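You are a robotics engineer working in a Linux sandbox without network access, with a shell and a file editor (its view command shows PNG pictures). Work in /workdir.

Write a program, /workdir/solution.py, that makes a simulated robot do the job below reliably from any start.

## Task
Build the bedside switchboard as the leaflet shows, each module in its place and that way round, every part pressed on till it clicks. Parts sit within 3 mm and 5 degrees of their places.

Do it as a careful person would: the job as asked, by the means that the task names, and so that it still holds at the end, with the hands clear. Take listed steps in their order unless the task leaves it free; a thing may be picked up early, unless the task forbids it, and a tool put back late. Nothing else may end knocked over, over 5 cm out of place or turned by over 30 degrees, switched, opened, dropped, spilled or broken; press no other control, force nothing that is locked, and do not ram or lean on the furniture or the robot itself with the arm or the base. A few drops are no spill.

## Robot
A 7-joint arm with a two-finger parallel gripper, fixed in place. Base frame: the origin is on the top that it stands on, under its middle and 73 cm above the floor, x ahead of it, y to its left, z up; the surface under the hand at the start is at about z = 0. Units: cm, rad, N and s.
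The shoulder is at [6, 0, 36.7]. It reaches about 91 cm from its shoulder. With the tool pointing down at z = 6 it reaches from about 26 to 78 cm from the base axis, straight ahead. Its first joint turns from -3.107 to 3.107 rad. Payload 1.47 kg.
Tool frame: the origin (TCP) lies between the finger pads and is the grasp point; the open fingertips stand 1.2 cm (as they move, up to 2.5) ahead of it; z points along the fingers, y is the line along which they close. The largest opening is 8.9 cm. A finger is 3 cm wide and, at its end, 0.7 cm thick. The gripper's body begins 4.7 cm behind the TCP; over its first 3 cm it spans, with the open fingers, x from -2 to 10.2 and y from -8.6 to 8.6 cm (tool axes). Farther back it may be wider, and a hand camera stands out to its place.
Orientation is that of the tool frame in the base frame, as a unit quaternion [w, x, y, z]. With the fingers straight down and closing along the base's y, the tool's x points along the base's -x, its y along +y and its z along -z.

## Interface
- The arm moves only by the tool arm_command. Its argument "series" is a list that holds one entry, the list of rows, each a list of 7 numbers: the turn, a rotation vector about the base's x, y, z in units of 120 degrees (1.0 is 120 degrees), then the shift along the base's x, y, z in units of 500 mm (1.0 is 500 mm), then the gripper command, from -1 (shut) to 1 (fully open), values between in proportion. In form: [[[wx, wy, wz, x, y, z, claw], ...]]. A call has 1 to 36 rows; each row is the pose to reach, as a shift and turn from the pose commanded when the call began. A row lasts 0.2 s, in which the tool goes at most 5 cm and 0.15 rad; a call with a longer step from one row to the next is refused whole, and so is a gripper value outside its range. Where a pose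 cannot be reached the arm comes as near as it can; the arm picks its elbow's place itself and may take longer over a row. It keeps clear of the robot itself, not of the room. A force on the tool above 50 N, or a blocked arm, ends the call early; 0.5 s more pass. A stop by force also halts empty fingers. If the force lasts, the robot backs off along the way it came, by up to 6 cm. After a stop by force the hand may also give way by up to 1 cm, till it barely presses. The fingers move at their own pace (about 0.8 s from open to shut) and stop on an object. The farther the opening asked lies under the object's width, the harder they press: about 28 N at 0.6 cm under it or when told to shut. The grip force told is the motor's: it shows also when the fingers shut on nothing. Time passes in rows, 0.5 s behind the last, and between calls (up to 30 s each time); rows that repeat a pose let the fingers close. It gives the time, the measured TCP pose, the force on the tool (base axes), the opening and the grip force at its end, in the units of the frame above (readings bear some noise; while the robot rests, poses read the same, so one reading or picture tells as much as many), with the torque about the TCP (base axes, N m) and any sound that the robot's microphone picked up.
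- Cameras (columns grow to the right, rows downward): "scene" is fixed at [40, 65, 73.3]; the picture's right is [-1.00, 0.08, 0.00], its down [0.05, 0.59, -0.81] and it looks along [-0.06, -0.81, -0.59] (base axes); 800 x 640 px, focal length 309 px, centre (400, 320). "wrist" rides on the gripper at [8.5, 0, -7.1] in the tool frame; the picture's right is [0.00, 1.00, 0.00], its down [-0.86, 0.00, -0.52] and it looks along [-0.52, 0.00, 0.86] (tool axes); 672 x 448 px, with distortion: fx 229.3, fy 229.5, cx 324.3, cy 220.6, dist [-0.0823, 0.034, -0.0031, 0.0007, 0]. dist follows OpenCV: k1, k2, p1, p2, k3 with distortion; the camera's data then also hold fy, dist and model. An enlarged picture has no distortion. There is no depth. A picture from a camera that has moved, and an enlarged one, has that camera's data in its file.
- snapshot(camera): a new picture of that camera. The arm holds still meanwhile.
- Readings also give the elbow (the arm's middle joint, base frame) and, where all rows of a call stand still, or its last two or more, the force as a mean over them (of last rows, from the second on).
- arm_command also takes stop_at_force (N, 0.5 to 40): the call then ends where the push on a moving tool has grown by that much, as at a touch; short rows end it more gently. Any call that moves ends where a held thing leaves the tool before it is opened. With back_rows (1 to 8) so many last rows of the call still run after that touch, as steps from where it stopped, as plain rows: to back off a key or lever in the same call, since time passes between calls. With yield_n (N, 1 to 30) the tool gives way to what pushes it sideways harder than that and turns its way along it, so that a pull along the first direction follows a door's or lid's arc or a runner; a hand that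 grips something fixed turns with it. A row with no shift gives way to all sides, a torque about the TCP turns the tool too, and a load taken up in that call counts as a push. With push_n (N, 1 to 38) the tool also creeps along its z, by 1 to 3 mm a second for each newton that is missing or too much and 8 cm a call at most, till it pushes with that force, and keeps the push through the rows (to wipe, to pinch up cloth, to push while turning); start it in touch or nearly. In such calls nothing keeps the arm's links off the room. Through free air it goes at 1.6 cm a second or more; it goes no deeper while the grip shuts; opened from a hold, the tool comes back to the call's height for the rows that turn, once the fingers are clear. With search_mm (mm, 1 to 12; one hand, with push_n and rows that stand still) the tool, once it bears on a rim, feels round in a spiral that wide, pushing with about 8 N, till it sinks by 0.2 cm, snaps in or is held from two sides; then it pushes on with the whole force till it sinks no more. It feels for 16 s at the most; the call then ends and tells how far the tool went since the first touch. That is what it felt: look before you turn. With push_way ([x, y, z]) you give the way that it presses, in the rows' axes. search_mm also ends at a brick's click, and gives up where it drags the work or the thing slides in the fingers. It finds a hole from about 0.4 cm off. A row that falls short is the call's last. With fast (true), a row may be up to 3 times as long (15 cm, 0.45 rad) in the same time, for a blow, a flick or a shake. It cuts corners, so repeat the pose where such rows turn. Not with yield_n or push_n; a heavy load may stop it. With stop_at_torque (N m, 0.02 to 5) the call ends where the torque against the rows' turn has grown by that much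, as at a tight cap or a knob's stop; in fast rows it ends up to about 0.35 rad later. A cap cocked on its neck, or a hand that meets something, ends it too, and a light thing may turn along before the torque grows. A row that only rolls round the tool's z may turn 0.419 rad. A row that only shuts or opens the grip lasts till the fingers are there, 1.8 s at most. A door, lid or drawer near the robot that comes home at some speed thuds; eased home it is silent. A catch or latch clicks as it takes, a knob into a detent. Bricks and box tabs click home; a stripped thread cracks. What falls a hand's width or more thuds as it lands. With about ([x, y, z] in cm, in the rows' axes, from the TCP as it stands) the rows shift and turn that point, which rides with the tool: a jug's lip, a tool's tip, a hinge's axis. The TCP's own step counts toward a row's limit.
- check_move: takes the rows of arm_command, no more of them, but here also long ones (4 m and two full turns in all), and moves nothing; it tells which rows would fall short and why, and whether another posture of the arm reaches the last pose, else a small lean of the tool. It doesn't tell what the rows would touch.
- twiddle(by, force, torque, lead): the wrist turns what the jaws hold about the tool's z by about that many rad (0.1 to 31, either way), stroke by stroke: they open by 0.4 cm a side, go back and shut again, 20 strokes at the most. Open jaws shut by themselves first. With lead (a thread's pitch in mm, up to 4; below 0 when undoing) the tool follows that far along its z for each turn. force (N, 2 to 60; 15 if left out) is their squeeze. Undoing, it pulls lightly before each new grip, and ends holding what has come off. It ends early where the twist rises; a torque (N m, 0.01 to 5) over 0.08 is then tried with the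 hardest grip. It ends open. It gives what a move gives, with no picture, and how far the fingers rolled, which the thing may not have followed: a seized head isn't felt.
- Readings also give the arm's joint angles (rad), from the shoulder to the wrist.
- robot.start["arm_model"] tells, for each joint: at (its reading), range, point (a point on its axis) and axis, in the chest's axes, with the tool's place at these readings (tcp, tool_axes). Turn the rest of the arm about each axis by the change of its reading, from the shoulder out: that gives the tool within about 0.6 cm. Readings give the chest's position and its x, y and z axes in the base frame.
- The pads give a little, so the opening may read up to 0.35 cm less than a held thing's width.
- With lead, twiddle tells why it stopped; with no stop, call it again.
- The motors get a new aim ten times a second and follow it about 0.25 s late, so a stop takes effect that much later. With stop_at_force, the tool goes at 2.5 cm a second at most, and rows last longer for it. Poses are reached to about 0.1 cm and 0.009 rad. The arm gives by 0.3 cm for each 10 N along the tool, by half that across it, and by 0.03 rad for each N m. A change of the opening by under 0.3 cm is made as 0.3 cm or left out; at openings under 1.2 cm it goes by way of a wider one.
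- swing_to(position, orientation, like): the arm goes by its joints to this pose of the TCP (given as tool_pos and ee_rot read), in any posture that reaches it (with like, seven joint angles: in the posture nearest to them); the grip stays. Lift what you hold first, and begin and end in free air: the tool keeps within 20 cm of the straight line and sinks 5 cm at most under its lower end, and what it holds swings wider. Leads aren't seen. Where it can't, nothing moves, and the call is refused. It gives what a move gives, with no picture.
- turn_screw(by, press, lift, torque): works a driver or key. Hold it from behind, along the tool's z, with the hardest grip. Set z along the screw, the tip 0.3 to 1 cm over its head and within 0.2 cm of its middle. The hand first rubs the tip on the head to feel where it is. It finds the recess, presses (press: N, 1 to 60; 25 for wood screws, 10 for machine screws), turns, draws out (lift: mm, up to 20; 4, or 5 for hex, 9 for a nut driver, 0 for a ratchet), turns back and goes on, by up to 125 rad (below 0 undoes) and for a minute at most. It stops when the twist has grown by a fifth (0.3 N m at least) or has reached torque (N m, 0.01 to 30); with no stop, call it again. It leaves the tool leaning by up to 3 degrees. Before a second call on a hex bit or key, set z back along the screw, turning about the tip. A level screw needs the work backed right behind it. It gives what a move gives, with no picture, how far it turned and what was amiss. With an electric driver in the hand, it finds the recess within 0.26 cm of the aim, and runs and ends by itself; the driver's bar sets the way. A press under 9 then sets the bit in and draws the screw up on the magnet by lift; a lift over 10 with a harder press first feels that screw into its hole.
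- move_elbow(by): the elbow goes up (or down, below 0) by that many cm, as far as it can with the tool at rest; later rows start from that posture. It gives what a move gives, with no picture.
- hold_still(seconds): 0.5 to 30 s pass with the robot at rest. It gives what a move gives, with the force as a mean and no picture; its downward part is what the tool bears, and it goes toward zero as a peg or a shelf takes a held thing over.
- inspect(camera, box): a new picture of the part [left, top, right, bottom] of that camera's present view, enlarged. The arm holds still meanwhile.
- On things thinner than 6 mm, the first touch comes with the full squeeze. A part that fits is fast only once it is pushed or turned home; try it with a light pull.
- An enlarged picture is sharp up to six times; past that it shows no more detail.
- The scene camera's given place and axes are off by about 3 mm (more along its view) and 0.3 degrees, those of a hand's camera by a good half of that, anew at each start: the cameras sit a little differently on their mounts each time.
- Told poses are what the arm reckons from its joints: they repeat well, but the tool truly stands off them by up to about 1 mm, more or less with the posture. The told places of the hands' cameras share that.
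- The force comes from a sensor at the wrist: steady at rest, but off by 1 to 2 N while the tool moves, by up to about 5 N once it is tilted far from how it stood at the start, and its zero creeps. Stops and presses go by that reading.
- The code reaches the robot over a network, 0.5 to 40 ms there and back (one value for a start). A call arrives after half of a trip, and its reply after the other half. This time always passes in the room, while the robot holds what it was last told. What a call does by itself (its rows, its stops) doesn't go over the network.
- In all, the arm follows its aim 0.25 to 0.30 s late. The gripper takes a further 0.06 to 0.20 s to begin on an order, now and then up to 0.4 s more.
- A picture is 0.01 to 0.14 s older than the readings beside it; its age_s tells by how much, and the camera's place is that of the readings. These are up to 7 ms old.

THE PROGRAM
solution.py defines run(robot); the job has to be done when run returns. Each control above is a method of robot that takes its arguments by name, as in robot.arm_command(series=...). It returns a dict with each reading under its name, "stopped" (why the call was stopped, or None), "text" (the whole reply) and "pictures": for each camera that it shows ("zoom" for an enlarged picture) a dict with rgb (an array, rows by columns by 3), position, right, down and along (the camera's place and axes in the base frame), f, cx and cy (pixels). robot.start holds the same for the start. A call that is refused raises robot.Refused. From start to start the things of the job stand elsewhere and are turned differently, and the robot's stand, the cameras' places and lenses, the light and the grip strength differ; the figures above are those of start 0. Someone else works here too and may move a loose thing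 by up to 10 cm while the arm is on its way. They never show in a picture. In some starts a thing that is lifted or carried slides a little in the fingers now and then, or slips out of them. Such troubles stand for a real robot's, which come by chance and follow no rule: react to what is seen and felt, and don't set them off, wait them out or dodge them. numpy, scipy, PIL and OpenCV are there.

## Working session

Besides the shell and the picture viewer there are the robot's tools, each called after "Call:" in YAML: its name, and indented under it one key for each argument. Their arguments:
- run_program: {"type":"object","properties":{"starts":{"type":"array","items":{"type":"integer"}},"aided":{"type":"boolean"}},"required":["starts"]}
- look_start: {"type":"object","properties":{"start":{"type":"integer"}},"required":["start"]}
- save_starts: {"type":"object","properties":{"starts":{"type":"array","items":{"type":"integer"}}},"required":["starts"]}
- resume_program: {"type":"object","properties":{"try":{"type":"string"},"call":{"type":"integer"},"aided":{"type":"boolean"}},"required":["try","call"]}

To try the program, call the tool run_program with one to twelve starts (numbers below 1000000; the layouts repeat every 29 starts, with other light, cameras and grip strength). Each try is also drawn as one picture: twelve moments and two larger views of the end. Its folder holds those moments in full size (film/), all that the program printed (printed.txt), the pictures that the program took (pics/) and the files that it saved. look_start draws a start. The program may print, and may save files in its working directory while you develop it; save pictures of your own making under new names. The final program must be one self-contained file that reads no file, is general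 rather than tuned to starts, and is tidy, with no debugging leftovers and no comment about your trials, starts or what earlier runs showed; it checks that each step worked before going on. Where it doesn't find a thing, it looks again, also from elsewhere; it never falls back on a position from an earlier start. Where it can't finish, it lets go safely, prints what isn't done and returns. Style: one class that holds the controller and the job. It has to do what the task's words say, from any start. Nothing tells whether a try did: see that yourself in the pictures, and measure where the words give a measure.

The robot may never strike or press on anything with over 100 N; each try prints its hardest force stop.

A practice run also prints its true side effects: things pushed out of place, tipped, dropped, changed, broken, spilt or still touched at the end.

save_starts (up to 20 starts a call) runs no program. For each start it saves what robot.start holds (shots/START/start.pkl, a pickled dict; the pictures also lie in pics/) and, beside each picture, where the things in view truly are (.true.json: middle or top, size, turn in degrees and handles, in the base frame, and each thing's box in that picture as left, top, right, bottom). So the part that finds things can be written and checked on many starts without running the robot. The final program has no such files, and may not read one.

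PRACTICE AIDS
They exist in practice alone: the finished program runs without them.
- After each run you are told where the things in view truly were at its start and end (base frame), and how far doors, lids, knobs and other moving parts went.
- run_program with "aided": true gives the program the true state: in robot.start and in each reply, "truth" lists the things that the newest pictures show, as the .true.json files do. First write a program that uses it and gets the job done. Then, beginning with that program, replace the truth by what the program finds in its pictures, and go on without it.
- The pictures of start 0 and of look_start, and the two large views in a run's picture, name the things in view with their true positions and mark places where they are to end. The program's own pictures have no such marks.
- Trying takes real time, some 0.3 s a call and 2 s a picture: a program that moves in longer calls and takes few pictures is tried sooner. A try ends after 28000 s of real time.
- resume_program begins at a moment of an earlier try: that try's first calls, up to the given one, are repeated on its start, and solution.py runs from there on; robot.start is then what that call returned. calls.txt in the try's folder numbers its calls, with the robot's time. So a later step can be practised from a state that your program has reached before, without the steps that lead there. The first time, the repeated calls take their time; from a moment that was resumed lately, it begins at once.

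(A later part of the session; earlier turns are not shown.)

```bash
cd /workdir; cat src/20_vision.py
```

```text
# ---------------------------------------------------------------------------------- seeing

TONES = np.array([[1 / 3, 1, 0], [1 / 3, -1, 1], [1 / 3, 0, -1]], np.float32)
CONTRAST = np.array([1, 2, 2], np.float32)
LEVEL = (1, 1, 0.001, 0.0003, 0.0003, 0.3)
SURE = 0.64


def view_of(picture, mount, in_front):
    """A picture with its camera. Its tones are brightness, red over green and green over blue, as logs."""
    told = np.eye(4)
    told[:3] = np.column_stack([picture[key] for key in ("right", "down", "along", "position")])
    tones = np.log(cv2.GaussianBlur(picture["rgb"].astype(np.float32), (0, 0), 0.8) + 8) @ TONES
    return SimpleNamespace(told=told, pose=told @ mount, f=picture["f"], tones=tones, in_front=in_front,
                           centre=np.array([picture["cx"], picture["cy"]]) - 0.5)


def project(view, points):
    """The points' pixels, and whether they lie in the picture."""
    rays = (points - view.pose[:3, 3]) @ view.pose[:3, :3]
    pixels = rays[..., :2] / np.maximum(rays[..., 2:], 0.5) * view.f + view.centre
    return pixels, (rays[..., 2] > 2) & (pixels > 2).all(-1) & (pixels < np.array(view.tones.shape[1::-1]) - 3).all(-1)


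def sample(image, pixels):
    flat = pixels.reshape(-1, 2).astype(np.float32)
    padded = np.concatenate([flat, np.zeros((512 - len(flat) % 512, 2), np.float32)]).reshape(-1, 512, 2)
    values = cv2.remap(image, padded, None, cv2.INTER_LINEAR, borderMode=cv2.BORDER_REPLICATE)
    return values.reshape((-1,) + image.shape[2:])[:len(flat)].reshape(pixels.shape[:-1] + image.shape[2:])


def in_sight(view, points, others):
    """The points' pixels, and whether neither the hand nor other blocks hide them."""
    pixels, seen = project(view, points)
    if seen.any():
        eye, middle = view.pose[:3, 3], points[seen].mean(0)
        spread = np.linalg.norm(points[seen] - middle, axis=1).max()
        screens = np.concatenate([view.in_front, others])
        share = np.linspace(0, 1, 25)[:, None]
        near = distance(middle + share * (eye - middle), screens) < (1 - share) * spread + np.linalg.norm(eye - middle) / 48
        seen[seen] = ~hidden(points[seen], eye, screens[near.any(0)])
    return pixels, seen


def edges_in_view(form, T, view, others):
    """The places and directions of the shape's edge marks that the camera sees, and which have a bright side."""
    place, first, second, extra = form.marks.transpose(1, 0, 2)
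    eye = at(inverse(T), view.pose[:3, 3])
    a, b = ((eye - place) * first).sum(1), ((eye - place) * second).sum(1)
    both = (a > 0) & (b > 0)
    shown = ((a > 0) != (b > 0)) | (both & (extra[:, 1] > 0))
    if len(form.blocks) > 1:
        shown[shown] = ~hidden((place + 0.02 * (first + second))[shown], eye, form.blocks)
    share = np.where(both, 0.5, (a > 0) != (a + b > 0))[:, None]
    points = carry(T, (place - extra[:, :1] * (share * second + (1 - share) * first))[shown])
    seen = in_sight(view, points, others)[1]
    return points[seen], unit(np.cross(first, second))[shown][seen] @ T[:3, :3].T, extra[shown][seen, 2:] > 0


def edge_equations(form, T, views, others, reach):
    """Normal equations that draw the shape (first six) and the camera's mount (last six) onto the pictures' edges.

    Also gives the share of the marks that lie on an edge already.
    """
    H, g, hits, count = np.zeros((12, 12)), np.zeros(12), 0, 1e-9
    for view in views:
        points, ways, bright = edges_in_view(form, T, view, others)
        if len(points) < 8:
            continue
        R = view.pose[:3, :3]
        rays, pixels = (points - view.pose[:3, 3]) @ R, project(view, points)[0]
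        along = unit(project(view, points + 0.01 * ways)[0] - pixels)
        across = along[:, ::-1] * [1, -1]
        grain = np.median(rays[:, 2]) / view.f
        pace = max(1.0, reach / grain / 14)
        last = int(max(reach / grain / pace, 2)) + 2
        offsets = np.arange(-last, last + 1) * pace
        strip = pixels[:, None, None] + across[:, None, None] * offsets[:, None, None] \
            + along[:, None, None] * (np.linspace(-0.12, 0.12, 5)[:, None] / grain)
        profile = sample(view.tones, strip).mean(2) * CONTRAST
        slope = np.linalg.norm(profile[:, 2:] - profile[:, :-2], axis=2)
        inner = slope[:, 1:-1]
        peak = (inner >= slope[:, :-2]) & (inner >= slope[:, 2:]) & ~(bright & (profile[:, 3:-1, 0] > profile[:, 1:-3, 0]))
        best = (peak * inner / (inner + 0.3) * np.exp(-(offsets[2:-2] / offsets[-2]) ** 2)).argmax(1)
        rows = np.arange(len(best))
        left, top, right = slope[rows, best], slope[rows, best + 1], slope[rows, best + 2]
        error = (offsets[best + 2] + 0.5 * pace * (left - right) / np.minimum(left - 2 * top + right, -1e-6)) * grain
        clear = np.clip((top - 0.03) / 0.07, 0, 1) * peak[rows, best]
        noise = np.hypot(0.7 * grain, 0.025)
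        weight = clear / (1 + (error / max(noise, reach / 2.5)) ** 2) ** 2 / noise ** 2 / 4
        normal = np.column_stack([across, -(across * rays[:, :2]).sum(1) / rays[:, 2]])
        J = np.hstack([normal @ R.T, np.cross(points - T[:3, 3], normal @ R.T), -normal, -np.cross(rays, normal)])
        H += J.T @ (J * weight[:, None])
        g += J.T @ (weight * error)
        hits += (clear * np.exp(-0.5 * (error / (1.5 * noise)) ** 2)).sum()
        count += len(points)
    return H, g, hits / max(count, 25)


def nudged(T, change):
    """The pose shifted, and turned about its own origin."""
    out = turn(change[3:]) @ T
    out[:3, 3] = T[:3, 3] + change[:3]
    return out


def fit(form, T, views, others, reaches=(0.5, 0.35, 0.25, 0.15, 0.1), slack=(1, 1, 1, 0.3, 0.3, 0.3), axes=np.eye(3)):
    """The pose near T at which the shape's edges lie on the pictures', and how well they do.

    The slack tells how far off T may be, in shift along and turn about the axes.
    """
    both = np.kron(np.eye(2), axes)
    prior, start, match = both @ np.diag(1 / np.square(slack)) @ both.T, T, 0
    for reach in reaches:
        H, g, match = edge_equations(form, T, views, others, reach)
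        gone = np.concatenate([(T - start)[:3, 3], rotation_vector(T @ inverse(start))])
        T = nudged(T, np.linalg.solve(H[:6, :6] + prior, g[:6] - prior @ gone))
    return T, match


def calibrate(parts, views):
    """How the camera truly sits on its mount, from large parts seen in several views. Corrects views and parts."""
    mount, nothing = np.eye(4), blocks()
    prior = np.diag(1 / np.square([0.15, 0.15, 0.2, 0.004, 0.004, 0.004])) * 10
    for reach in (0.4, 0.3, 0.2, 0.15, 0.12, 0.1):
        A, b = prior.copy(), -prior @ np.concatenate([mount[:3, 3], rotation_vector(mount)])
        systems = [edge_equations(SHAPES[part.kind], part.pose, views, nothing, reach)[:2] for part in parts]
        for H, g in systems:
            link = np.linalg.solve(H[:6, :6] + np.eye(6), H[:6, 6:]).T
            A += H[6:, 6:] - link @ H[:6, 6:]
            b += g[6:] - link @ g[:6]
        change = np.linalg.solve(A, b)
        mount = mount @ shift(change[:3]) @ turn(change[3:])
        for part, (H, g) in zip(parts, systems):
            part.pose = nudged(part.pose, np.linalg.solve(H[:6, :6] + np.eye(6), g[:6] - H[:6, 6:] @ change))
        for view in views:
            view.pose = view.told @ mount
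    return mount


def tones_at(points, views, others):
    """The tones that each view shows at the points; not a number where it doesn't see them."""
    tones = np.full((len(views),) + points.shape, np.nan)
    for row, view in zip(tones, views):
        pixels, seen = in_sight(view, points, others)
        row[seen] = sample(view.tones, pixels[seen])
    return tones


def usual(tones):
    """The median of the tones that were seen, or None."""
    tones = tones.reshape(-1, 3)
    tones = tones[np.isfinite(tones[:, 0])]
    return np.median(tones, 0) if len(tones) else None


def flat_guesses(form, floor, views, frame, span, count=4):
    """Scores and poses, up to half a turn, at which a shape that is level in a frame matches the pictures best."""
    cell, size = 0.35, 38
    xs, ys = np.arange(span[0], span[1], cell), np.arange(span[2], span[3], cell)
    marks = form.marks[form.marks[:, 2, 2] > 0.5]
    marks = marks[marks[:, 0, 2] == marks[0, 0, 2]]
    points = carry(frame, lattice(xs, ys, [floor + marks[0, 0, 2]])).reshape(len(xs), len(ys), 3)
    field, seen = np.zeros((len(xs), len(ys), 2), np.float32), np.full((len(xs), len(ys), 1), 0.5, np.float32)
    for view in views:
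        pixels, inside = project(view, points)
        dx, dy = np.gradient(sample(cv2.blur(view.tones, (3, 3)), pixels) * CONTRAST, axis=(0, 1))
        lines = np.stack([(dx * dx - dy * dy).sum(2), (2 * dx * dy).sum(2)], 2)
        field += inside[..., None] * lines / ((dx * dx + dy * dy).sum(2, keepdims=True) + 0.006)
        seen += inside[..., None]
    field = cv2.copyMakeBorder(cv2.GaussianBlur(field / seen, (0, 0), 0.6), *[size] * 4, cv2.BORDER_CONSTANT)
    yaws, scores = np.arange(0, np.pi, np.pi / 72), []
    for yaw in yaws:
        i, j = np.rint(carry(spin(Z, yaw), marks[:, 0])[:, :2] / cell + size).astype(int).T
        angle = 2 * (np.arctan2(marks[:, 1, 1], marks[:, 1, 0]) + yaw)
        template = np.zeros((2 * size + 1, 2 * size + 1, 2), np.float32)
        template[i, j] = np.column_stack([np.cos(angle), np.sin(angle)])
        scores.append(cv2.matchTemplate(field, template, cv2.TM_CCORR))
    score, yaw, guesses = np.max(scores, 0), yaws[np.argmax(scores, 0)], []
    for _ in range(count):
        i, j = np.unravel_index(score.argmax(), score.shape)
        guesses.append((score[i, j], frame @ shift([xs[i], ys[j], floor]) @ spin(Z, yaw[i, j])))
        score[max(i - 3, 0):i + 4, max(j - 3, 0):j + 4] = -np.inf
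    return guesses


def find_case(views, span, count):
    """The case's pose, or None: a rim with a bright floor inside, darker all round, and a red post in a corner."""
    form, nothing, best = SHAPES["case"], blocks(), (0.3, None)
    for _, guess in flat_guesses(form, BOARD_TOP, views, np.eye(4), span, count):
        for T in (guess, guess @ spin(Z, np.pi)):
            T, match = fit(form, T, views, nothing, (0.8, 0.5, 0.4, 0.3), (1, 1, 0.02, 0.002, 0.002, 0.1))
            spots = lattice([-6, 0, 6], [-4, 0, 4], [4.8]), lattice([-13, 13], [-6, 0, 6], [0]), np.array([[-9.2, 6.7, 5.6]])
            inside, outside, post = [usual(tones_at(carry(T, points), views, nothing)) for points in spots]
            if all(tone is not None for tone in (inside, outside, post)) and match > best[0] and post[1] - inside[1] > 0.4 \
                    and inside[0] - inside[2] > outside[0] - outside[2] + 0.3:
                best = match, T
    return best[1]


def find_leaflet(views, site):
    """The room that the leaflet takes up in the site; if it isn't made out, all that it might."""
    form, board = SHAPES["leaflet"], placed(site, ROOM[1:2])
    T, match = max((fit(form, T, views, board, (0.8, 0.6, 0.4, 0.3, 0.2), (1, 1, 0.01, 0.002, 0.002, 0.04))
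                    for T in site @ shift(lattice(np.arange(-12, 12, 0.8), [19.4, 20.4], [0])) @ LEANING), key=lambda found: found[1])
    return placed(inverse(site) @ T, form.blocks) if match > 0.35 else UNKNOWN_LEAFLET


def leaning_frames(site, work):
    """Frames whose floors touch the work from above and at a slant from all sides."""
    points = carry(inverse(site), corners(work))
    about, slant = np.vstack([[0, 0], lattice(np.arange(16) * np.pi / 8, np.arange(1, 8) * 0.11)]).T
    turns = spin(Z, about) @ spin(Y, slant) @ spin(Z, -about)
    heights = turns[:, :3, 2] @ points.T
    touching = heights > heights.max(1, keepdims=True) - 0.1
    return site @ shift(touching @ points / touching.sum(1, keepdims=True)) @ turns


def find_plate(kind, views, site, span, work):
    """The grid or the cover as a part, or None. It may lie on the ground, on the work or against it."""
    form, best = SHAPES[kind], new_part(kind, None, 0.45)
    near_work = span[0] < 15 and span[1] > -15
    on_ground = [(floor, site, span) for floor in (0.3, 3.2)]
    on_work = [(floor, site, (-9, 9, -9, 9)) for floor in (6, 7, 8)] \
        + [(-0.4, frame, (-13, 13, -13, 13)) for frame in leaning_frames(site, work)]
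    for planes in ([(BOARD_TOP, site, span)], on_ground, on_work if near_work else []):
        guesses = [guess for floor, frame, area in planes for guess in flat_guesses(form, floor, views, frame, area, 3)]
        for _, guess in sorted(guesses, key=lambda found: -found[0])[:6]:
            for T in (guess, guess @ spin(Z, np.pi))[:2 if kind == "grid" else 1]:
                T, match = fit(form, T, views, blocks(), (0.8, 0.6, 0.4, 0.3, 0.2, 0.15))
                best = new_part(kind, T, match) if match > best.match else best
        if best.match > 0.62:
            break
    return None if best.pose is None else best


def ramp(values, low, high):
    return np.clip((values - low) / (high - low), 0, 1)


def standing_out(view, white, known):
    """For each pixel: how unlike the brown board and table it is, how dark, and whether it misses the known blocks."""
    light, red, yellow = np.moveaxis(view.tones - white.astype(np.float32), 2, 0)
    brown = light[::4, ::4][(red + yellow)[::4, ::4] > 0.18]
    light = light - (np.percentile(brown, 60) if brown.size else -0.7)
    unlike = np.maximum.reduce([ramp(red + yellow, 0.18, 0.11), ramp(yellow - 1.6 * red, 0.04, 0.075), ramp(red, 0.35, 0.45)])
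    height, width = light.shape
    pixels = lattice(np.arange(3, height, 7), np.arange(3, width, 7))[:, ::-1]
    ends = carry(view.pose, 150 * np.column_stack([(pixels - view.centre) / view.f, np.ones(len(pixels))]))
    free = ~hidden(ends, view.pose[:3, 3], np.concatenate([known, view.in_front])).reshape(len(range(3, height, 7)), -1)
    free = cv2.resize(free.astype(np.float32), (width, height)) > 0.9
    return np.dstack([unlike, ramp(light, -0.25, -0.6) * ramp(red, 0.4, 0.3), free]).astype(np.float32)


CELL, KERNEL, STRAY = 0.4, 8, 3


def carve(views, white, site, span, known):
    """Cells of the span: their places, how surely something fills them, and how dark that is."""
    axes = [np.arange(low, high, CELL) for low, high in np.reshape(span, (3, 2))]
    cells = lattice(*axes)
    above = (cells[:, 2] > ground(cells)) & (cells[:, 2] < 6.5)
    points = carry(site, cells[above]).astype(np.float32)
    least, sums, count = np.ones(len(points)), np.zeros((len(points), 2)), np.zeros(len(points))
    for view in views:
        pixels, inside = project(view, points)
        values = sample(standing_out(view, white, known), pixels[inside])
        inside[inside] = telling = values[:, 2] > 0.5
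        least[inside] = np.minimum(least[inside], values[telling, 0])
        sums[inside] += values[telling, :2]
        count[inside] += 1
    mean = sums / np.maximum(count, 1)[:, None]
    filled = (0.55 * least + 0.45 * mean[:, 0]) * np.minimum(count / 2, 1)
    carved, size = np.zeros((2, len(cells)), np.float32), [len(axis) for axis in axes]
< truncated 6 characters >rved[:, above] = filled, filled * mean[:, 1]
    return cells.reshape(size + [3]), carved.reshape([2] + size)


@cache
def templates(kind):
    """A small part's turns about its middle, for each the weights of the cells round it, and how unlikely it is."""
    if kind == "knob":
        angles = np.concatenate([[[0, 0, 0]], lattice(np.arange(8) * np.pi / 8, [0], [np.pi / 2])])
    else:
        angles = np.concatenate([lattice(np.arange(12) * np.pi / 12, [0, -0.3, 0.3, -0.65, 0.65], np.arange(16) * np.pi / 8),
                                 lattice(np.arange(24) * np.pi / 12, [np.pi / 2], [0])])
    turns = spin(Z, angles[:, 0]) @ spin(X, angles[:, 1]) @ spin(Y, angles[:, 2]) @ shift(-middle_of(kind))
    cells, solid = lattice(*[np.arange(-KERNEL, KERNEL + 1) * CELL] * 3), SHAPES[kind].blocks[:2]
    weights = np.zeros((len(turns), 2, len(cells)), np.float32)
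    for weight, T in zip(weights, turns):
        depth = distance(carry(inverse(T), cells), solid)
        inside = ramp(depth, 0.2, -0.2)
        beside = ramp(depth.min(1), 0, 0.4) * ramp(depth.min(1), 1.1, 0.7) * ramp(cells[:, 2], 1.0, 0.0)
        weight[0] = inside.max(1) - 0.8 * beside
        weight[1] = inside @ ([-1] if kind == "knob" else [0.25, -0.4])
        weight /= np.sqrt(inside.max(1).sum())
    leaning = np.abs(np.sin(2 * angles[:, 1:])).sum(1) > 0.1
    return turns, weights.reshape(len(turns), -1) / np.sqrt(inside.max(1).sum()), leaning


def ground(points):
    """The height of the board or table under points of the site."""
    return BOARD_TOP * (np.abs(points[..., :2] - ROOM[1, 0, :2]) < ROOM[1, 4, :2]).all(-1)


def settled(kind, T, site):
    """The pose in which a part comes to lie flat on the ground from the pose T."""
    if kind == "knob":
        T, ups = T @ spin(Z, np.arctan2(T[2, 1], T[2, 0])), np.array([Z, -Z, X])
    else:
        ups = unit(np.array([Z, -Z, X + 0.045 * Z, 0.045 * Z - X, Y + 0.11 * Z, 0.11 * Z - Y]))
    up, middle = T[:3, :3] @ ups[(ups @ T[2, :3]).argmax()], at(T, middle_of(kind))
    flat = shift(middle) @ turn(unit(np.cross(up, Z)) * np.arccos(min(up[2], 1))) @ shift(-middle) @ T
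    points = carry(inverse(site), corners(placed(flat, SHAPES[kind].blocks)))
    return shift((ground(points) - points[:, 2]).max() * Z) @ flat


def rested(kind, T, site):
    """The pose T made to lie flat on the ground, if it nearly does."""
    flat = settled(kind, T, site)
    floor = ground(carry(inverse(site), corners(placed(flat, SHAPES[kind].blocks))))
    leeway = 0.25 if kind == "knob" or floor.min() == floor.max() else 0.08
    near = np.linalg.norm(at(flat - T, middle_of(kind))) < 0.3 and kind not in PLATES
    turned = flat[:3, 2] @ T[:3, 2] if kind == "knob" else flat[2, :3] @ T[2, :3]
    return flat if near and turned > np.cos(leeway) else T


def small_guesses(kind, cells, patch, count):
    """The poses in the site at which a part rests on the ground and suits the carved patch best, and their scores.

    The cells are the places that its middle may take.
    """
    turns, weights, leaning = templates(kind)
    windows = np.lib.stride_tricks.sliding_window_view(patch, (2,) + (2 * KERNEL + 1,) * 3).reshape(-1, weights.shape[1])
    scores = (weights @ windows.T).reshape(len(turns), -1, cells.shape[2])
    places = cells[:, :, 0].reshape(-1, 3)
    points = carry(turns, corners(SHAPES[kind].blocks))[:, None] + places[:, None]
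    floor = ground(points)
    rise = (floor - points[..., 2]).max(2)
    level = np.clip(np.rint(rise / CELL).astype(int), 0, cells.shape[2] - 1)
    scores = np.take_along_axis(scores, level[..., None], 2)[..., 0] - (floor.min(2) == floor.max(2)) * leaning[:, None]
    i, j = np.unravel_index(np.argsort(-scores, None)[:count], scores.shape)
    return shift(places[j] + rise[i, j, None] * Z) @ turns[i], scores[i, j]


def rough_match(form, poses, views, floor=-1):
    """For many poses at once: how far the shape's edges above a floor run along the pictures' edges, within a few mm."""
    place, first, second, extra = form.marks[::2].astype(np.float32).transpose(1, 0, 2)
    poses = poses.astype(np.float32)
    points, ways = carry(poses, place), unit(np.cross(first, second)) @ poses[:, :3, :3].transpose(0, 2, 1)
    total, count = np.zeros(len(poses)), np.ones(len(poses))
    for view in views:
        pixels, inside = project(view, points)
        if inside.mean() < 0.5:
            continue
        low, high = pixels[inside].min(0).astype(int), pixels[inside].max(0).astype(int) + 3
        tones = view.tones[low[1]:high[1], low[0]:high[0]] * CONTRAST
        dx, dy = (cv2.Sobel(tones, -1, *order, scale=0.25) for order in ((1, 0), (0, 1)))
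        lines = np.dstack([(dy * dy - dx * dx).sum(2), -2 * (dx * dy).sum(2)]) / ((dx * dx + dy * dy).sum(2, keepdims=True) + 0.004)
        blur = 0.13 * view.f / np.linalg.norm(view.pose[:3, 3] - poses[0, :3, 3])
        field = sample(cv2.GaussianBlur(lines, (0, 0), blur), pixels - low)
        sight = (inverse(poses) @ view.pose[:, 3])[:, None, :3] - place
        a, b = (sight * first).sum(2) > 0, (sight * second).sum(2) > 0
        shown = inside & (points[..., 2] > floor) & ((a != b) | (a & b & (extra[:, 1] > 0)))
        u, v = np.moveaxis(unit(project(view, points + 0.1 * ways)[0] - pixels), 2, 0)
        total += (shown * (field[..., 0] * (u * u - v * v) + field[..., 1] * 2 * u * v)).sum(1)
        count += shown.sum(1)
    return total / count


def best_fit(kind, poses, scores, views, others, tries, floor=-1):
    """Fits a part from the most promising of many rough poses on; gives the best pose and its match."""
    form, middles, fits = SHAPES[kind], at(poses, middle_of(kind)), []
    scores = scores + np.concatenate([rough_match(form, some, views, floor) for some in np.array_split(poses, len(poses) // 5000 + 1)])
    for _ in range(tries):
        best = scores.argmax()
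        fits.append(fit(form, poses[best], views, others, (0.45, 0.3, 0.25, 0.2, 0.15, 0.1)))
        alike = (poses[:, :3, 2] @ poses[best, :3, 2] > 0.92) & (np.abs(poses[:, :3, 1] @ poses[best, :3, 1]) > 0.92)
        scores[alike & (np.linalg.norm(middles - middles[best], axis=1) < 0.7)] = -np.inf
    return fit(form, max(fits, key=lambda found: found[1])[0], views, others, (0.4, 0.3, 0.2, 0.15, 0.1, 0.1))


STEPS = {"switch": (1.03, 0.02, 0.03), "indicator": (1.03, 0.02, 0.03), "blank": (0.95, 0.07, 0.19), "dimmer": (0.62, 0, -0.01),
         "fan": (0.38, -0.27, -0.35), "red": (0.17, 1.0, 0.1), "charger": (-0.15, 0.02, 0.03)}


def face_tones(T, points, normal, views, others):
    """For each view that faces them, the tones at points of one face of a part; else not a number."""
    points, normal = carry(T, points), T[:3, :3] @ normal
    tones = tones_at(points, views, others)
    tones[[unit(view.pose[:3, 3] - points[0]) @ normal < 0.25 for view in views]] = np.nan
    return tones


def study(part, views, others):
    """Notes a part's colours, and turns its pose the right way round where its outline doesn't tell."""
    def face(xs, ys, zs, normal, T=part.pose):
        return face_tones(T, lattice(xs, ys, zs), normal, views, others).mean(1)

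    def hole(z, normal):
        points = np.concatenate([np.column_stack([circle(0.62, 8), np.full(8, z)]), lattice(*[[-0.22, 0, 0.22]] * 2, [z])])
        tones = face_tones(part.pose, points, normal, views, others)
        return usual(np.median(tones[:, :8], 1) - tones[:, 8:].min(1))

    def sides(x, y, zs):
        return np.array([face([s * x], [-1.4, -0.5, 0.5, 1.4], zs, s * X) for s in (-1, 1)]
                        + [face([-0.62, 0.62], [s * y], zs, s * Y) for s in (-1, 1)])

    if part.kind == "knob":
        if sum(s * (end[0] - 0.42) for end, s in ((hole(1.5, Z), 1), (hole(0, -Z), -1)) if end is not None) > 0:
            part.pose = part.pose @ shift(1.5 * Z) @ spin(Y, np.pi)
    elif part.kind == "grid":
        turns = part.pose @ spin(Z, np.array([0, np.pi]))
        gaps = [[usual(np.abs(face([x], [y], [1.4], Z, T) - face([0.7 * x], [0], [1.4], Z, T)))
                 for x, y in ((-9.2, 6.7), (-4.6, -2.8), (-4.6, -4.2))] for T in turns]
        if sum(b @ CONTRAST - a @ CONTRAST for a, b in zip(*gaps) if a is not None and b is not None) > 0:
            part.pose = turns[1]
    elif part.kind == "socket":
        turns = part.pose @ spin(Z, np.arange(4) * np.pi / 2)
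        holes = [usual(face([0], [1.18], [3.3], Z, T) + 2 * face([-0.95, 0.95], [-0.85], [3.3], Z, T)) for T in turns]
        part.pose = turns[np.argmin([np.inf if tone is None else tone[0] for tone in holes])]
    elif part.kind != "cover":
        step = usual(sides(1.1, 2.25, [2.75]) - sides(1.0, 2.0, [0.6, 1.4]))
        top = usual(face([-0.3, 0.3], [-1.1, 1.1], [3.4], Z))
        if step is not None:
            part.step = step if part.step is None else (part.step + step) / 2
        part.top = part.top if top is None else top


def seam_of(part, view):
    """How dark the gap beside a module's rocker is, if it has one, in a picture from close by; None if it can't be seen."""
    lines = [face_tones(part.pose, lattice(side * np.arange(0.55, 1.06, 0.03), np.arange(-2, 3) * 0.7, [3.3]), Z, [view], blocks())
             [0, :, 0].reshape(-1, 5).mean(1) for side in (-1, 1)]
    return max((np.median(line) - line.min() for line in lines if np.isfinite(line).all()), default=None)


def identify(parts, kinds, white):
    """Gives each narrow module the one of the kinds that its looks suit best."""
    costs = np.zeros((len(parts), len(kinds)))
    for (i, j), _ in np.ndenumerate(costs):
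        part, kind = parts[i], kinds[j]
        if part.step is not None:
            costs[i, j] = np.linalg.norm((part.step - STEPS[kind]) * [1, 2, 2.5])
        if part.top is not None:
            costs[i, j] += 0.5 * (((part.top - white)[1:].min() > 0.33 and kind != "red") != (kind == "indicator"))
        if part.seam is not None:
            costs[i, j] = 2 * costs[i, j] + (kind == ("blank" if part.seam > 0.6 else "switch"))
        costs[i, j] += 3 * (kind in part.misfits)
    for i, j in zip(*linear_sum_assignment(costs)):
        parts[i].kind = kinds[j]


def find_small(views, white, site, span, known, wanted, least):
    """The modules and knobs in a span of the site that match at least so well. All narrow modules are called blank."""
    margin = (KERNEL + STRAY) * CELL
    span = np.concatenate([np.add(span, [-margin, margin] * 2), [0.6 - KERNEL * CELL, 4.3 + KERNEL * CELL]])
    cells, carved = carve(views, white, site, span, grown(known, 0.2))
    found, reach = [], KERNEL + STRAY
    tried = np.pad(np.zeros(np.subtract(cells.shape[:2], 2 * reach), bool), reach, constant_values=True)
    for _ in range(3 * len(wanted) + 6):
        mass = (carved[0] * (cells[..., 2] < ground(cells) + 2.2)).sum(2) * CELL
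        promise = (ndimage.gaussian_filter(mass, 1.6) - 0.8 * ndimage.gaussian_filter(mass, 6)) * ~tried
        promise += 0.5 * ndimage.gaussian_filter(mass, 3.5) * ~tried
        i, j = np.unravel_index(promise.argmax(), promise.shape)
        sure = [part.kind for part in found if part.match > SURE]
        if promise[i, j] < 0.2 or len(sure) == len(wanted):
            break
        close = slice(i - reach, i + reach + 1), slice(j - reach, j + reach + 1)
        middles = cells[close][KERNEL:-KERNEL, KERNEL:-KERNEL, KERNEL:-KERNEL]
        near = [view for view in views if project(view, at(site, middles.mean((0, 1, 2))))[1]]
        others = np.concatenate([known, placed(site, ROOM[1:2])] + [solid_of(part) for part in found])
        best = new_part(None, None, least)
        for kind, count, tries in (("blank", 900, 3), ("socket", 500, 2), ("knob", 150, 2)):
            if sure.count(kind) < wanted.count(kind):
                guesses, scores = small_guesses(kind, middles, carved[(slice(None), *close)], count)
                if scores[0] > 0.15:
                    T, match = best_fit(kind, site @ guesses, 0.3 * scores, near, grown(others, -0.15), tries)
                    best = new_part(kind, T, match) if match > best.match else best
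        if best.kind:
            found.append(best)
            carved[(slice(None), *close)] *= distance(carry(site, cells[close]), solid_of(best)).min(-1) > 0.7
        tried[i - 3:i + 4, j - 3:j + 4] = True
    found.sort(key=lambda part: -part.match)
    return [part for kind in sorted(set(wanted)) for part in [one for one in found if one.kind == kind][:wanted.count(kind)]]


def newly_there(before, after, site):
    """The middle of what has come to lie on the work between two like pictures of it, or None."""
    xs, ys = np.arange(-10.5, 10.5, 0.1), np.arange(-8, 8, 0.1)
    points = carry(site, lattice(xs, ys, [8])).reshape(len(xs), len(ys), 3)
    change = np.subtract(*[sample(view.tones, project(view, points)[0]) for view in (before, after)])
    change = np.linalg.norm((change - np.median(change, (0, 1))) * CONTRAST, axis=2)
    patches = ndimage.label(ndimage.binary_closing(ndimage.binary_opening(change > 0.22, np.ones((4, 4))), np.ones((7, 7))))[0]
    sizes = np.bincount(patches.ravel(), minlength=2)[1:]
    if sizes.max() < 90:
        return None
    middle = points[patches == sizes.argmax() + 1].mean(0)
    sight = after.pose[:3, 3] - middle
    return middle + sight / sight[2]


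def guesses_on_work(kind, middle, work, holes):
    """Poses in which a small part lies on the work near a place or dips into its holes, and how likely they are.

    All this is in the grid's frame.
    """
    def below(B):
        return (np.abs(in_blocks(level, B)[..., :2]) < B[:, 4, :2]).all(-1)

    level = lattice(*[np.arange(-60, 61) * 0.1] * 2, [0]) + middle
    heights = np.where(below(work) & ~below(holes).any(1, keepdims=True), work[:, 0, 2] + work[:, 4, 2], -3.9).max(1)
    turns, _, leaning = templates(look_of(kind))
    tilt, lean = lattice(np.arange(-8, 9), np.arange(-6, 7)).T * np.pi / 18
    turns = np.concatenate([turns, spin(X, tilt) @ spin(Y, lean) @ shift(-middle_of(kind))])
    leaning = np.concatenate([leaning, np.full(len(tilt), 10)])
    rims = lattice(*[np.linspace(-1, 1, 23)] * 3)
    rims = rims[(np.abs(rims) == 1).sum(1) > 1]
    points = carry(turns, np.concatenate([block[0] + rims * (block[4] - 0.17) for block in SHAPES[kind].blocks]))
    cells, offsets = np.rint(points[..., :2] / 0.1 + 60).astype(int) @ [121, 1], lattice(*[np.arange(-6, 7) * 0.3] * 2, [0])
    rise = np.array([(heights[cells + round(offset @ [1210, 10, 0])] - points[..., 2]).max(1) for offset in offsets])
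    poses, scores = [], []
    for stuck in (0.1, 0.6, 1.1, 1.6):
        dips = rise + stuck + points[..., 2].min(1) < 1.1
        i, j = np.nonzero((dips | ((leaning < 10) & (stuck < 0.5))) & (rise > -1))
        poses.append(shift(offsets[i] + middle * [1, 1, 0] + (rise[i, j, None] + stuck) * Z) @ turns[j])
        scores.append(-0.015 * (offsets[i] ** 2).sum(1) - 0.03 * (leaning[j] > 0) * ~dips[i, j] - 0.02 * stuck)
    return np.concatenate(poses), np.concatenate(scores)
```

```bash
cd /workdir; sed -n 1,350p src/30_robot.py
```

```text
# ---------------------------------------------------------------------------------- the job

STEPS_OF_LEAFLET = [("grid", (0, 0, 0)), *[(kind, (x, y, -0.8)) for kind, (x, y, _) in zip(ORDER, SLOTS)],
                    ("cover", (0, 0, 0.8)), *[("knob", (x, y, 2.6)) for x, y, _ in SLOTS[4:6]]]
WHOLE = (-54, 54, -28, 27)


def lies_in(part, place):
    """Whether a part lies in this place and only wants pressing."""
    off = inverse(place) @ likenesses(part)
    return part.tries < 2 and ((np.linalg.norm(off[:, :2, 3], axis=1) < 0.25) & (off[:, 2, 3] < 1.0)
                               & (np.linalg.norm(rotation_vector(off), axis=1) < (0.2 if part.kind == "knob" else 0.08))).any()


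class Fitter:
    """Drives the arm and builds the switchboard. Whatever fails raises RuntimeError, and is then tried afresh."""

    def __init__(self, robot):
        self.robot = robot
        self.lens = robot.start["pictures"]["wrist"]
        self.mount = np.eye(4)
        self.room, self.leaflet = UNKNOWN_ROOM, UNKNOWN_LEAFLET
        self.shunned = blocks()
        self.site = self.seat = self.white = self.overview = self.lost_at = None
        self.held = self.hold = self.taken_from = None
        self.loose, self.built, self.steps = [], [], list(STEPS_OF_LEAFLET)
        self.clicks = self.searches = self.surveys = self.checked = 0
        self.opening, self.popped = WIDEST, False
        self.read(robot.start)

    # ---- moving

    def read(self, reply):
        w, x, y, z = reply["ee_rot"]
        self.pose = shift(reply["tool_pos"]) @ turn(Rotation.from_quat([x, y, z, w]).as_rotvec())
        self.joints = np.array(reply["joint angles"])
        self.width = reply["gripper_width"]
        self.reply = reply
        heard = reply.get("text", "").partition("heard:")[2]
        self.clicks += "snap" in heard or "click" in heard
        self.popped |= "pop" in heard
        if self.held and ("left the tool" in (reply["stopped"] or "") or reply["gripper_force"] < 3):
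            kind, self.held, self.lost_at = self.held.kind, None, self.pose[:3, 3]
            raise RuntimeError(f"the {kind} slipped out of the fingers")

    def obstacles(self, but=None):
        return np.concatenate([self.room] + [solid_of(part) for part in self.loose + self.built if part is not but])

    def shun(self, T):
        """Keeps the next plans away from a tool pose that has failed."""
        self.shunned = np.concatenate([self.shunned, placed(T, blocks((-0.5, 0.5, -0.5, 0.5, -16, -15)))])

    def in_the_way(self, but=None):
        return np.concatenate([self.obstacles(but), self.shunned])

    def work_so_far(self):
        return np.concatenate([solid_of(part) for part in self.built])

    def carried(self):
        return np.concatenate([hand(self.width)] + ([placed(self.hold, SHAPES[self.held.kind].blocks)] if self.held else []))

    def glide(self, *goals, opening=None, steps=(3.0, 3.0, 3.0), hold=0, **options):
        """Moves the tool straight through the goals, by such steps a row; tells whether the call was cut short."""
        self.opening = self.opening if opening is None else opening
        path = [self.pose]
        for goal, step in zip(goals, steps):
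            start = path[-1]
            way, twist = (goal - start)[:3, 3], rotation_vector(goal @ inverse(start))
            count = int(max(np.linalg.norm(way) / step, np.linalg.norm(twist) / 0.12)) + 1
            for share in np.arange(1, count + 1) / count:
                path.append(turn(share * twist) @ start)
                path[-1][:3, 3] = start[:3, 3] + share * way
        path = np.array(path[1:] + path[-1:] * hold)
        claw = np.full((len(path), 1), np.clip(2 * self.opening / WIDEST - 1, -1, 1))
        rows = np.hstack([rotation_vector(path @ inverse(self.pose)) / np.radians(120), (path - self.pose)[:, :3, 3] / 50, claw])
        try:
            self.read(self.robot.arm_command(series=[rows.tolist()], **options))
        except self.robot.Refused as refusal:
            raise RuntimeError(f"a move was refused: {refusal}") from refusal
        return self.reply["stopped"]

    def arrived(self, T):
        """Tells whether the tool is at a pose; if not, that pose is shunned."""
        there = np.linalg.norm((self.pose - T)[:3, 3]) < 0.4
        if not there:
            self.shun(T)
        return there

    def grip(self, opening):
        if abs(opening - self.opening) > 0.1 or abs(opening - self.width) > 0.3:
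            self.glide(self.pose, opening=opening)

    def push(self, force, rows, **options):
        self.glide(hold=rows, push_n=force, push_way=[0, 0, -1], **options)

    def press(self, force):
        """Presses straight down on the spot and eases off again, giving way to the sides."""
        self.push(force, 7, yield_n=2)
        self.push(2, 4, yield_n=2)

    def swing(self, goal, splits=3):
        """One swing by the joints, cut up where it is refused or would stray far; tells whether the arm got there.

        A short piece that is still refused is done as a glide.
        """
        T = arm(sweep(self.joints, goal))[0]
        path = T[:, :3, 3]
        strays = np.linalg.norm(path - np.linspace(path[0], path[-1], len(path)), axis=1).max() > 17
        sinks = path[:, 2].min() < path[[0, -1], 2].min() - 4
        if not (splits and (strays or sinks)):
            x, y, z, w = Rotation.from_matrix(T[-1, :3, :3]).as_quat().tolist()
            with suppress(self.robot.Refused):
                self.read(self.robot.swing_to(position=path[-1].tolist(), orientation=[w, x, y, z], like=goal.tolist()))
                if self.reply["stopped"]:
                    self.shun(self.pose)
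                    raise RuntimeError(self.reply["stopped"])
                return True
        if not splits:
            self.glide(T[len(T) // 2], T[-1])
            return self.arrived(T[-1]) and np.abs(self.joints - goal).max() < 0.5
        return self.swing((self.joints + goal) / 2, splits - 1) and self.swing(goal, splits - 1)

    def travel(self, goal):
        """Takes the arm to a posture, by another way if one is refused."""
        known = len(self.shunned)
        for _ in range(3):
            stops = route(self.joints, goal, self.carried(), np.concatenate([self.obstacles(), self.shunned[known:]]))
            if stops is None:
                break
            if all(self.swing(stop) for stop in stops):
                return
        self.shun(arm(goal[None])[0][0])
        raise RuntimeError("the arm finds no way")

    def hover(self, T, near):
        q, reached = settle_joints(T[None], near[None])
        if not reached[0]:
            raise RuntimeError("the work is out of reach")
        self.travel(q[0])

    def approach(self, T):
        """Goes in along the fingers, till they touch something at the latest; tells whether the tool got to the pose."""
        self.glide(T @ shift(-0.75 * BACK * Z), T, stop_at_force=6)
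        return self.arrived(T)

    def withdraw(self):
        """Takes the hand out from among the things: up with a load, and out from under the stand, else back along the fingers."""
        up, fixed = shift(np.linspace(1, LIFT, 4)[:, None] * Z) @ self.pose, self.obstacles()
        if self.held and self.held.kind in PLATES and clearance(up, self.carried(), STAND).min() < 0.8:
            ways = shift(np.concatenate([circle(far, 12) for far in (2, 4, 6)]) @ [X, Y])[:, None] @ up[1:]
            way = ways[hand_clearance(ways, self.carried(), fixed, 1.2).reshape(len(ways), -1).min(1).argmax()]
            self.glide(up[1], way[0], way[-1], steps=[1.2] * 3)
        elif self.held and hand_clearance(up, hand(self.width), fixed).min() > 0.2:
            self.glide(up[-1], steps=[1.2])
        else:
            first = shift((0.8 if self.held else 0.1) * Z) @ self.pose
            self.glide(first, first @ shift(-BACK * Z), steps=[1.2, 1.7])

    # ---- looking

    def look(self, target, side, far):
        """Puts the camera where it sees the target from as near to the given side as it can, if anywhere."""
        ring, about, roll, rise = lattice([0, 0.2, 0.4, 0.7], np.arange(6) * np.pi / 3, np.arange(12) * np.pi / 6, [0.2, 0.4]).T
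        keep = (ring > 0) | (about == 0)
        facing = turn(np.arccos(unit(side)[2]) * unit(np.cross(Z, side))) @ spin(Z, about) @ spin(X, ring)
        camera = shift(target) @ facing @ shift(far * Z) @ DOWN @ spin(Z, roll) @ spin(X, -rise)
        T, fixed = camera @ inverse(CAMERA), self.in_the_way()
        keep &= (facing[:, 2, 2] > 0.55) & ~hidden(camera[:, :3, 3], target + Z, STAND)
        keep[keep] = hand_clearance(T[keep], self.carried(), fixed) > 2.5
        q, cost = postures(T[keep], fixed, self.joints)
        cost += (5 * ring + rise)[keep]
        for best in np.argsort(cost)[:min(6, np.isfinite(cost).sum())]:
            with suppress(RuntimeError):
                self.travel(q[best])
                return True
        return False

    def photo(self, points):
        """An enlarged picture of the hand's camera that takes in the points."""
        lens = self.lens
        rays = carry(inverse(self.pose @ CAMERA), points)
        flat = np.clip(rays[:, :2] / np.maximum(rays[:, 2:], 1), -1.8, 1.8)
        square = np.minimum((flat ** 2).sum(1, keepdims=True), 2)
        pixels = flat * (1 + lens["dist"][0] * square + lens["dist"][1] * square ** 2) * lens["f"] + [lens["cx"], lens["cy"]]
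        height, width = lens["rgb"].shape[:2]
        low = np.clip(pixels.min(0), 0, [width - 40, height - 110])
        high = np.clip(pixels.max(0), low + 30, [width, height - 70])
        picture = self.robot.inspect(camera="wrist", box=[int(v) for v in (*low, *high)])["pictures"]["zoom"]
        return view_of(picture, self.mount, placed(self.pose, hand(self.width)[:-2]))

    def screens(self, but=None):
        return grown(np.concatenate([STAND, self.obstacles(but)]), -0.12)

    def find_site(self):
        """Finds the case; the room and the first survey are laid out from it."""
        outward = self.pose[:3, 3] * [1, 1, 0]
        self.glide(shift(-unit(outward) * max(0, np.linalg.norm(outward) - 36)) @ self.pose)
        views = []
        for x, y in np.roll([(38, -4), (35, -30), (35, 25), (42, -15), (42, 10), (28, -40), (28, 40)], -self.searches, 0):
            if self.look(np.array([x, y, 2]), np.array([-0.1, 0, 1]), 46):
                views.append(self.photo(lattice([x - 23, x + 27], [y - 45, y + 45], [2])))
                pose = find_case(views[-1:] if len(views) < 4 else views, (10, 70, -55, 55), 8)
                if pose is not None:
                    self.built = [new_part("case", pose)]
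                    self.lay_out(pose)
                    return
        raise RuntimeError("the case is not to be seen")

    def lay_out(self, case):
        self.site = shift(case[:3, 3] * [1, 1, 0]) @ spin(Z, heading(case))
        self.room = placed(self.site, np.concatenate([ROOM, self.leaflet]))
        self.seat = self.site @ shift((BOARD_TOP + 4.2) * Z)

    def views_of(self, middle, tiles, far, height=2):
        """Pictures of tiles (x0, x1, y0, y1) of the site from four sides, taken well above whatever lies there."""
        sides = carry(spin(Z, 0.6 * np.sin(2 * self.searches)), [[0, 0.1, 1], [-0.7, 0.35, 1], [0, -0.7, 1], [0.7, 0.35, 1]])
        views, room = [], self.room
        self.room = np.concatenate([room, placed(self.site, blocks((-60, 60, -35, 30, 0, min(9, self.pose[2, 3] - 4))))])
        try:
            for side in sides:
                if self.look(at(self.site, [*middle, height]), self.site[:3, :3] @ side, far):
                    views += [self.photo(carry(self.site, lattice(tile[:2], tile[2:], [height]))) for tile in tiles]
        finally:
            self.room = room
        return views

    def survey(self):
        """Looks the whole table over, and more closely at what it isn't sure of."""
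        views = [view for x in (0, -34, 34) for view in self.views_of((x, 2), [(x - 18, x + 18, -25, 2), (x - 18, x + 18, 1, 27)], 37)]
        if self.white is None:
            case, (x, y) = self.built[0], self.site[:2, 3]
            pose = find_case(views, (x - 20, x + 20, y - 20, y + 20), 3)
            if pose is None:
                self.site, self.room, self.searches = None, UNKNOWN_ROOM, self.searches + 1
                raise RuntimeError("the case is not where it seemed to be")
            case.pose = fit(SHAPES["case"], pose, views, blocks())[0]
            self.lay_out(case.pose)
            plates = [find_plate(kind, views, self.site, WHOLE, solid_of(case)) for kind in PLATES]
            self.loose = [plate for plate in plates if plate]
            self.mount = calibrate([case] + self.loose, views)
            self.lay_out(case.pose)
            self.leaflet = find_leaflet(views, self.site)
            self.lay_out(case.pose)
            self.white = usual(tones_at(carry(self.site, lattice([-6, -3, 0, 3, 6], [-3, 0, 3], [2])), views, blocks()))
        self.take_stock(views, WHOLE, 0.5)
        self.surveys += 1
        for part in self.loose if self.surveys < 4 else []:
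            if part.match < 0.6 and part.kind not in PLATES:
                self.forget(part)
                self.search(part.pose[:3, 3], 9, 0.52)

    def search(self, place, reach, least=0.57):
        """Looks over the surroundings of a place."""
        x, y, _ = at(inverse(self.site), place)
        span = (x - reach, x + reach, y - reach, y + reach)
        self.take_stock(self.views_of((x, y), [span], max(2 * reach, 26)), span, least)

    def search_work(self):
        """Looks whether a small part has fallen onto the work."""
        posture, before = self.overview
        middle = newly_there(before, self.view_from_above(posture), self.site)
        if middle is None or any(self.over_work(part) for part in self.loose):
            return
        x, y, z = at(inverse(self.site), middle)
        self.room, room = np.concatenate([self.room, placed(self.site, blocks((-10, 10, -8, 8, 0, 12)))]), self.room
        try:
            views = self.views_of((x, y), [(x - 6, x + 6, y - 6, y + 6)], 24, z)
        finally:
            self.room = room
        self.searches += 1
        work, best, back = self.work_so_far(), new_part(None, None, 0.5), inverse(self.seat)
        holes = blocks(*[(x - half, x + half, y - 2.05, y + 2.05, 0, 1) for x, y, half in SLOTS[len(self.built) - 2:]])
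        for kind in sorted(set(self.missing()) - set(PLATES)):
            poses, scores = guesses_on_work(kind, at(back, middle), placed(back, work), holes)
            T, match = best_fit(kind, self.seat @ poses, scores, views, grown(work, -0.15), 10, self.seat[2, 3] + 1.3)
            best = new_part(kind, T, match) if match > best.match else best
        if best.kind:
            self.loose.append(best)
            study(best, views, self.screens(best))
            self.name_modules()

    def account_for_parts(self):
        """Looks for a part that has fallen or gone from its place: on the work, nearby, and then everywhere."""
        if self.lost_at is None:
            return
        plate_lost = set(PLATES) & set(self.missing())
        if self.wanted() and len(self.built) > 1:
            self.search_work()
        if self.missing():
            self.search(self.lost_at, 22 if plate_lost else 14)
        self.lost_at = None
        if self.missing():
            self.survey()

    def missing(self):
        kinds = [kind for kind, _ in self.steps]
        for part in self.loose:
            kinds.remove(part.kind)
        return kinds

    def wanted(self):
        return [look_of(kind) for kind in self.missing() if kind not in PLATES]

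    def forget(self, part):
        self.loose = [other for other in self.loose if other is not part]

    def lose(self, part):
        self.forget(part)
        self.lost_at = part.pose[:3, 3]

    def over_work(self, part):
        x, y, z = at(inverse(self.site) @ part.pose, middle_of(part.kind))
        return abs(x) < 11 and abs(y) < 8.5 and z > 5

    def take_stock(self, views, span, least):
        """Brings what is known of the loose parts in a span of the site up to date."""
        def inside(part):
            x, y, _ = at(inverse(self.site), part.pose[:3, 3])
            return span[0] + 1 < x < span[1] - 1 and span[2] + 1 < y < span[3] - 1

        self.searches += 1
        self.loose = [part for part in self.loose if not inside(part) or self.confirm(part, views)]
        for kind in sorted(set(PLATES) & set(self.missing())):
            plate = find_plate(kind, views, self.site, span, self.work_so_far())
            self.loose += [plate] if plate else []
        known = np.concatenate([STAND, placed(self.site, NOT_PARTS), placed(self.site, self.leaflet)]
                               + [solid_of(part) for part in self.loose + self.built])
        found = find_small(views, self.white, self.site, span, known, self.wanted(), least) if self.wanted() else []
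        self.loose += found
        seen = [part for part in self.loose if inside(part) or any(part is new for new in found)]
        for part in seen:
            study(part, views, self.screens(part))
        self.name_modules()
        for part in seen:
            part.pose = rested(part.kind, part.pose, self.site)

    def name_modules(self):
        parts = [part for part in self.loose + [self.held] if part and part.kind in NARROW]
        identify(parts, [kind for kind, _ in self.steps if kind in NARROW], self.white)

    def confirm(self, part, views):
        """Fits a part anew about where it was; tells whether it is there, or at least may be there out of sight."""
        form, others, middle = SHAPES[part.kind], self.screens(part), at(part.pose, middle_of(part.kind))
        if sum(len(edges_in_view(form, part.pose, view, others)[0]) for view in views) < 22:
            return True
        T, match = fit(form, part.pose, views, others, slack=LEVEL)
        if match < SURE and part.kind not in PLATES:
            x, y, yaw = lattice(*[np.arange(-5, 6) * 0.3] * 2, np.arange(-3, 4) * 0.17).T
```

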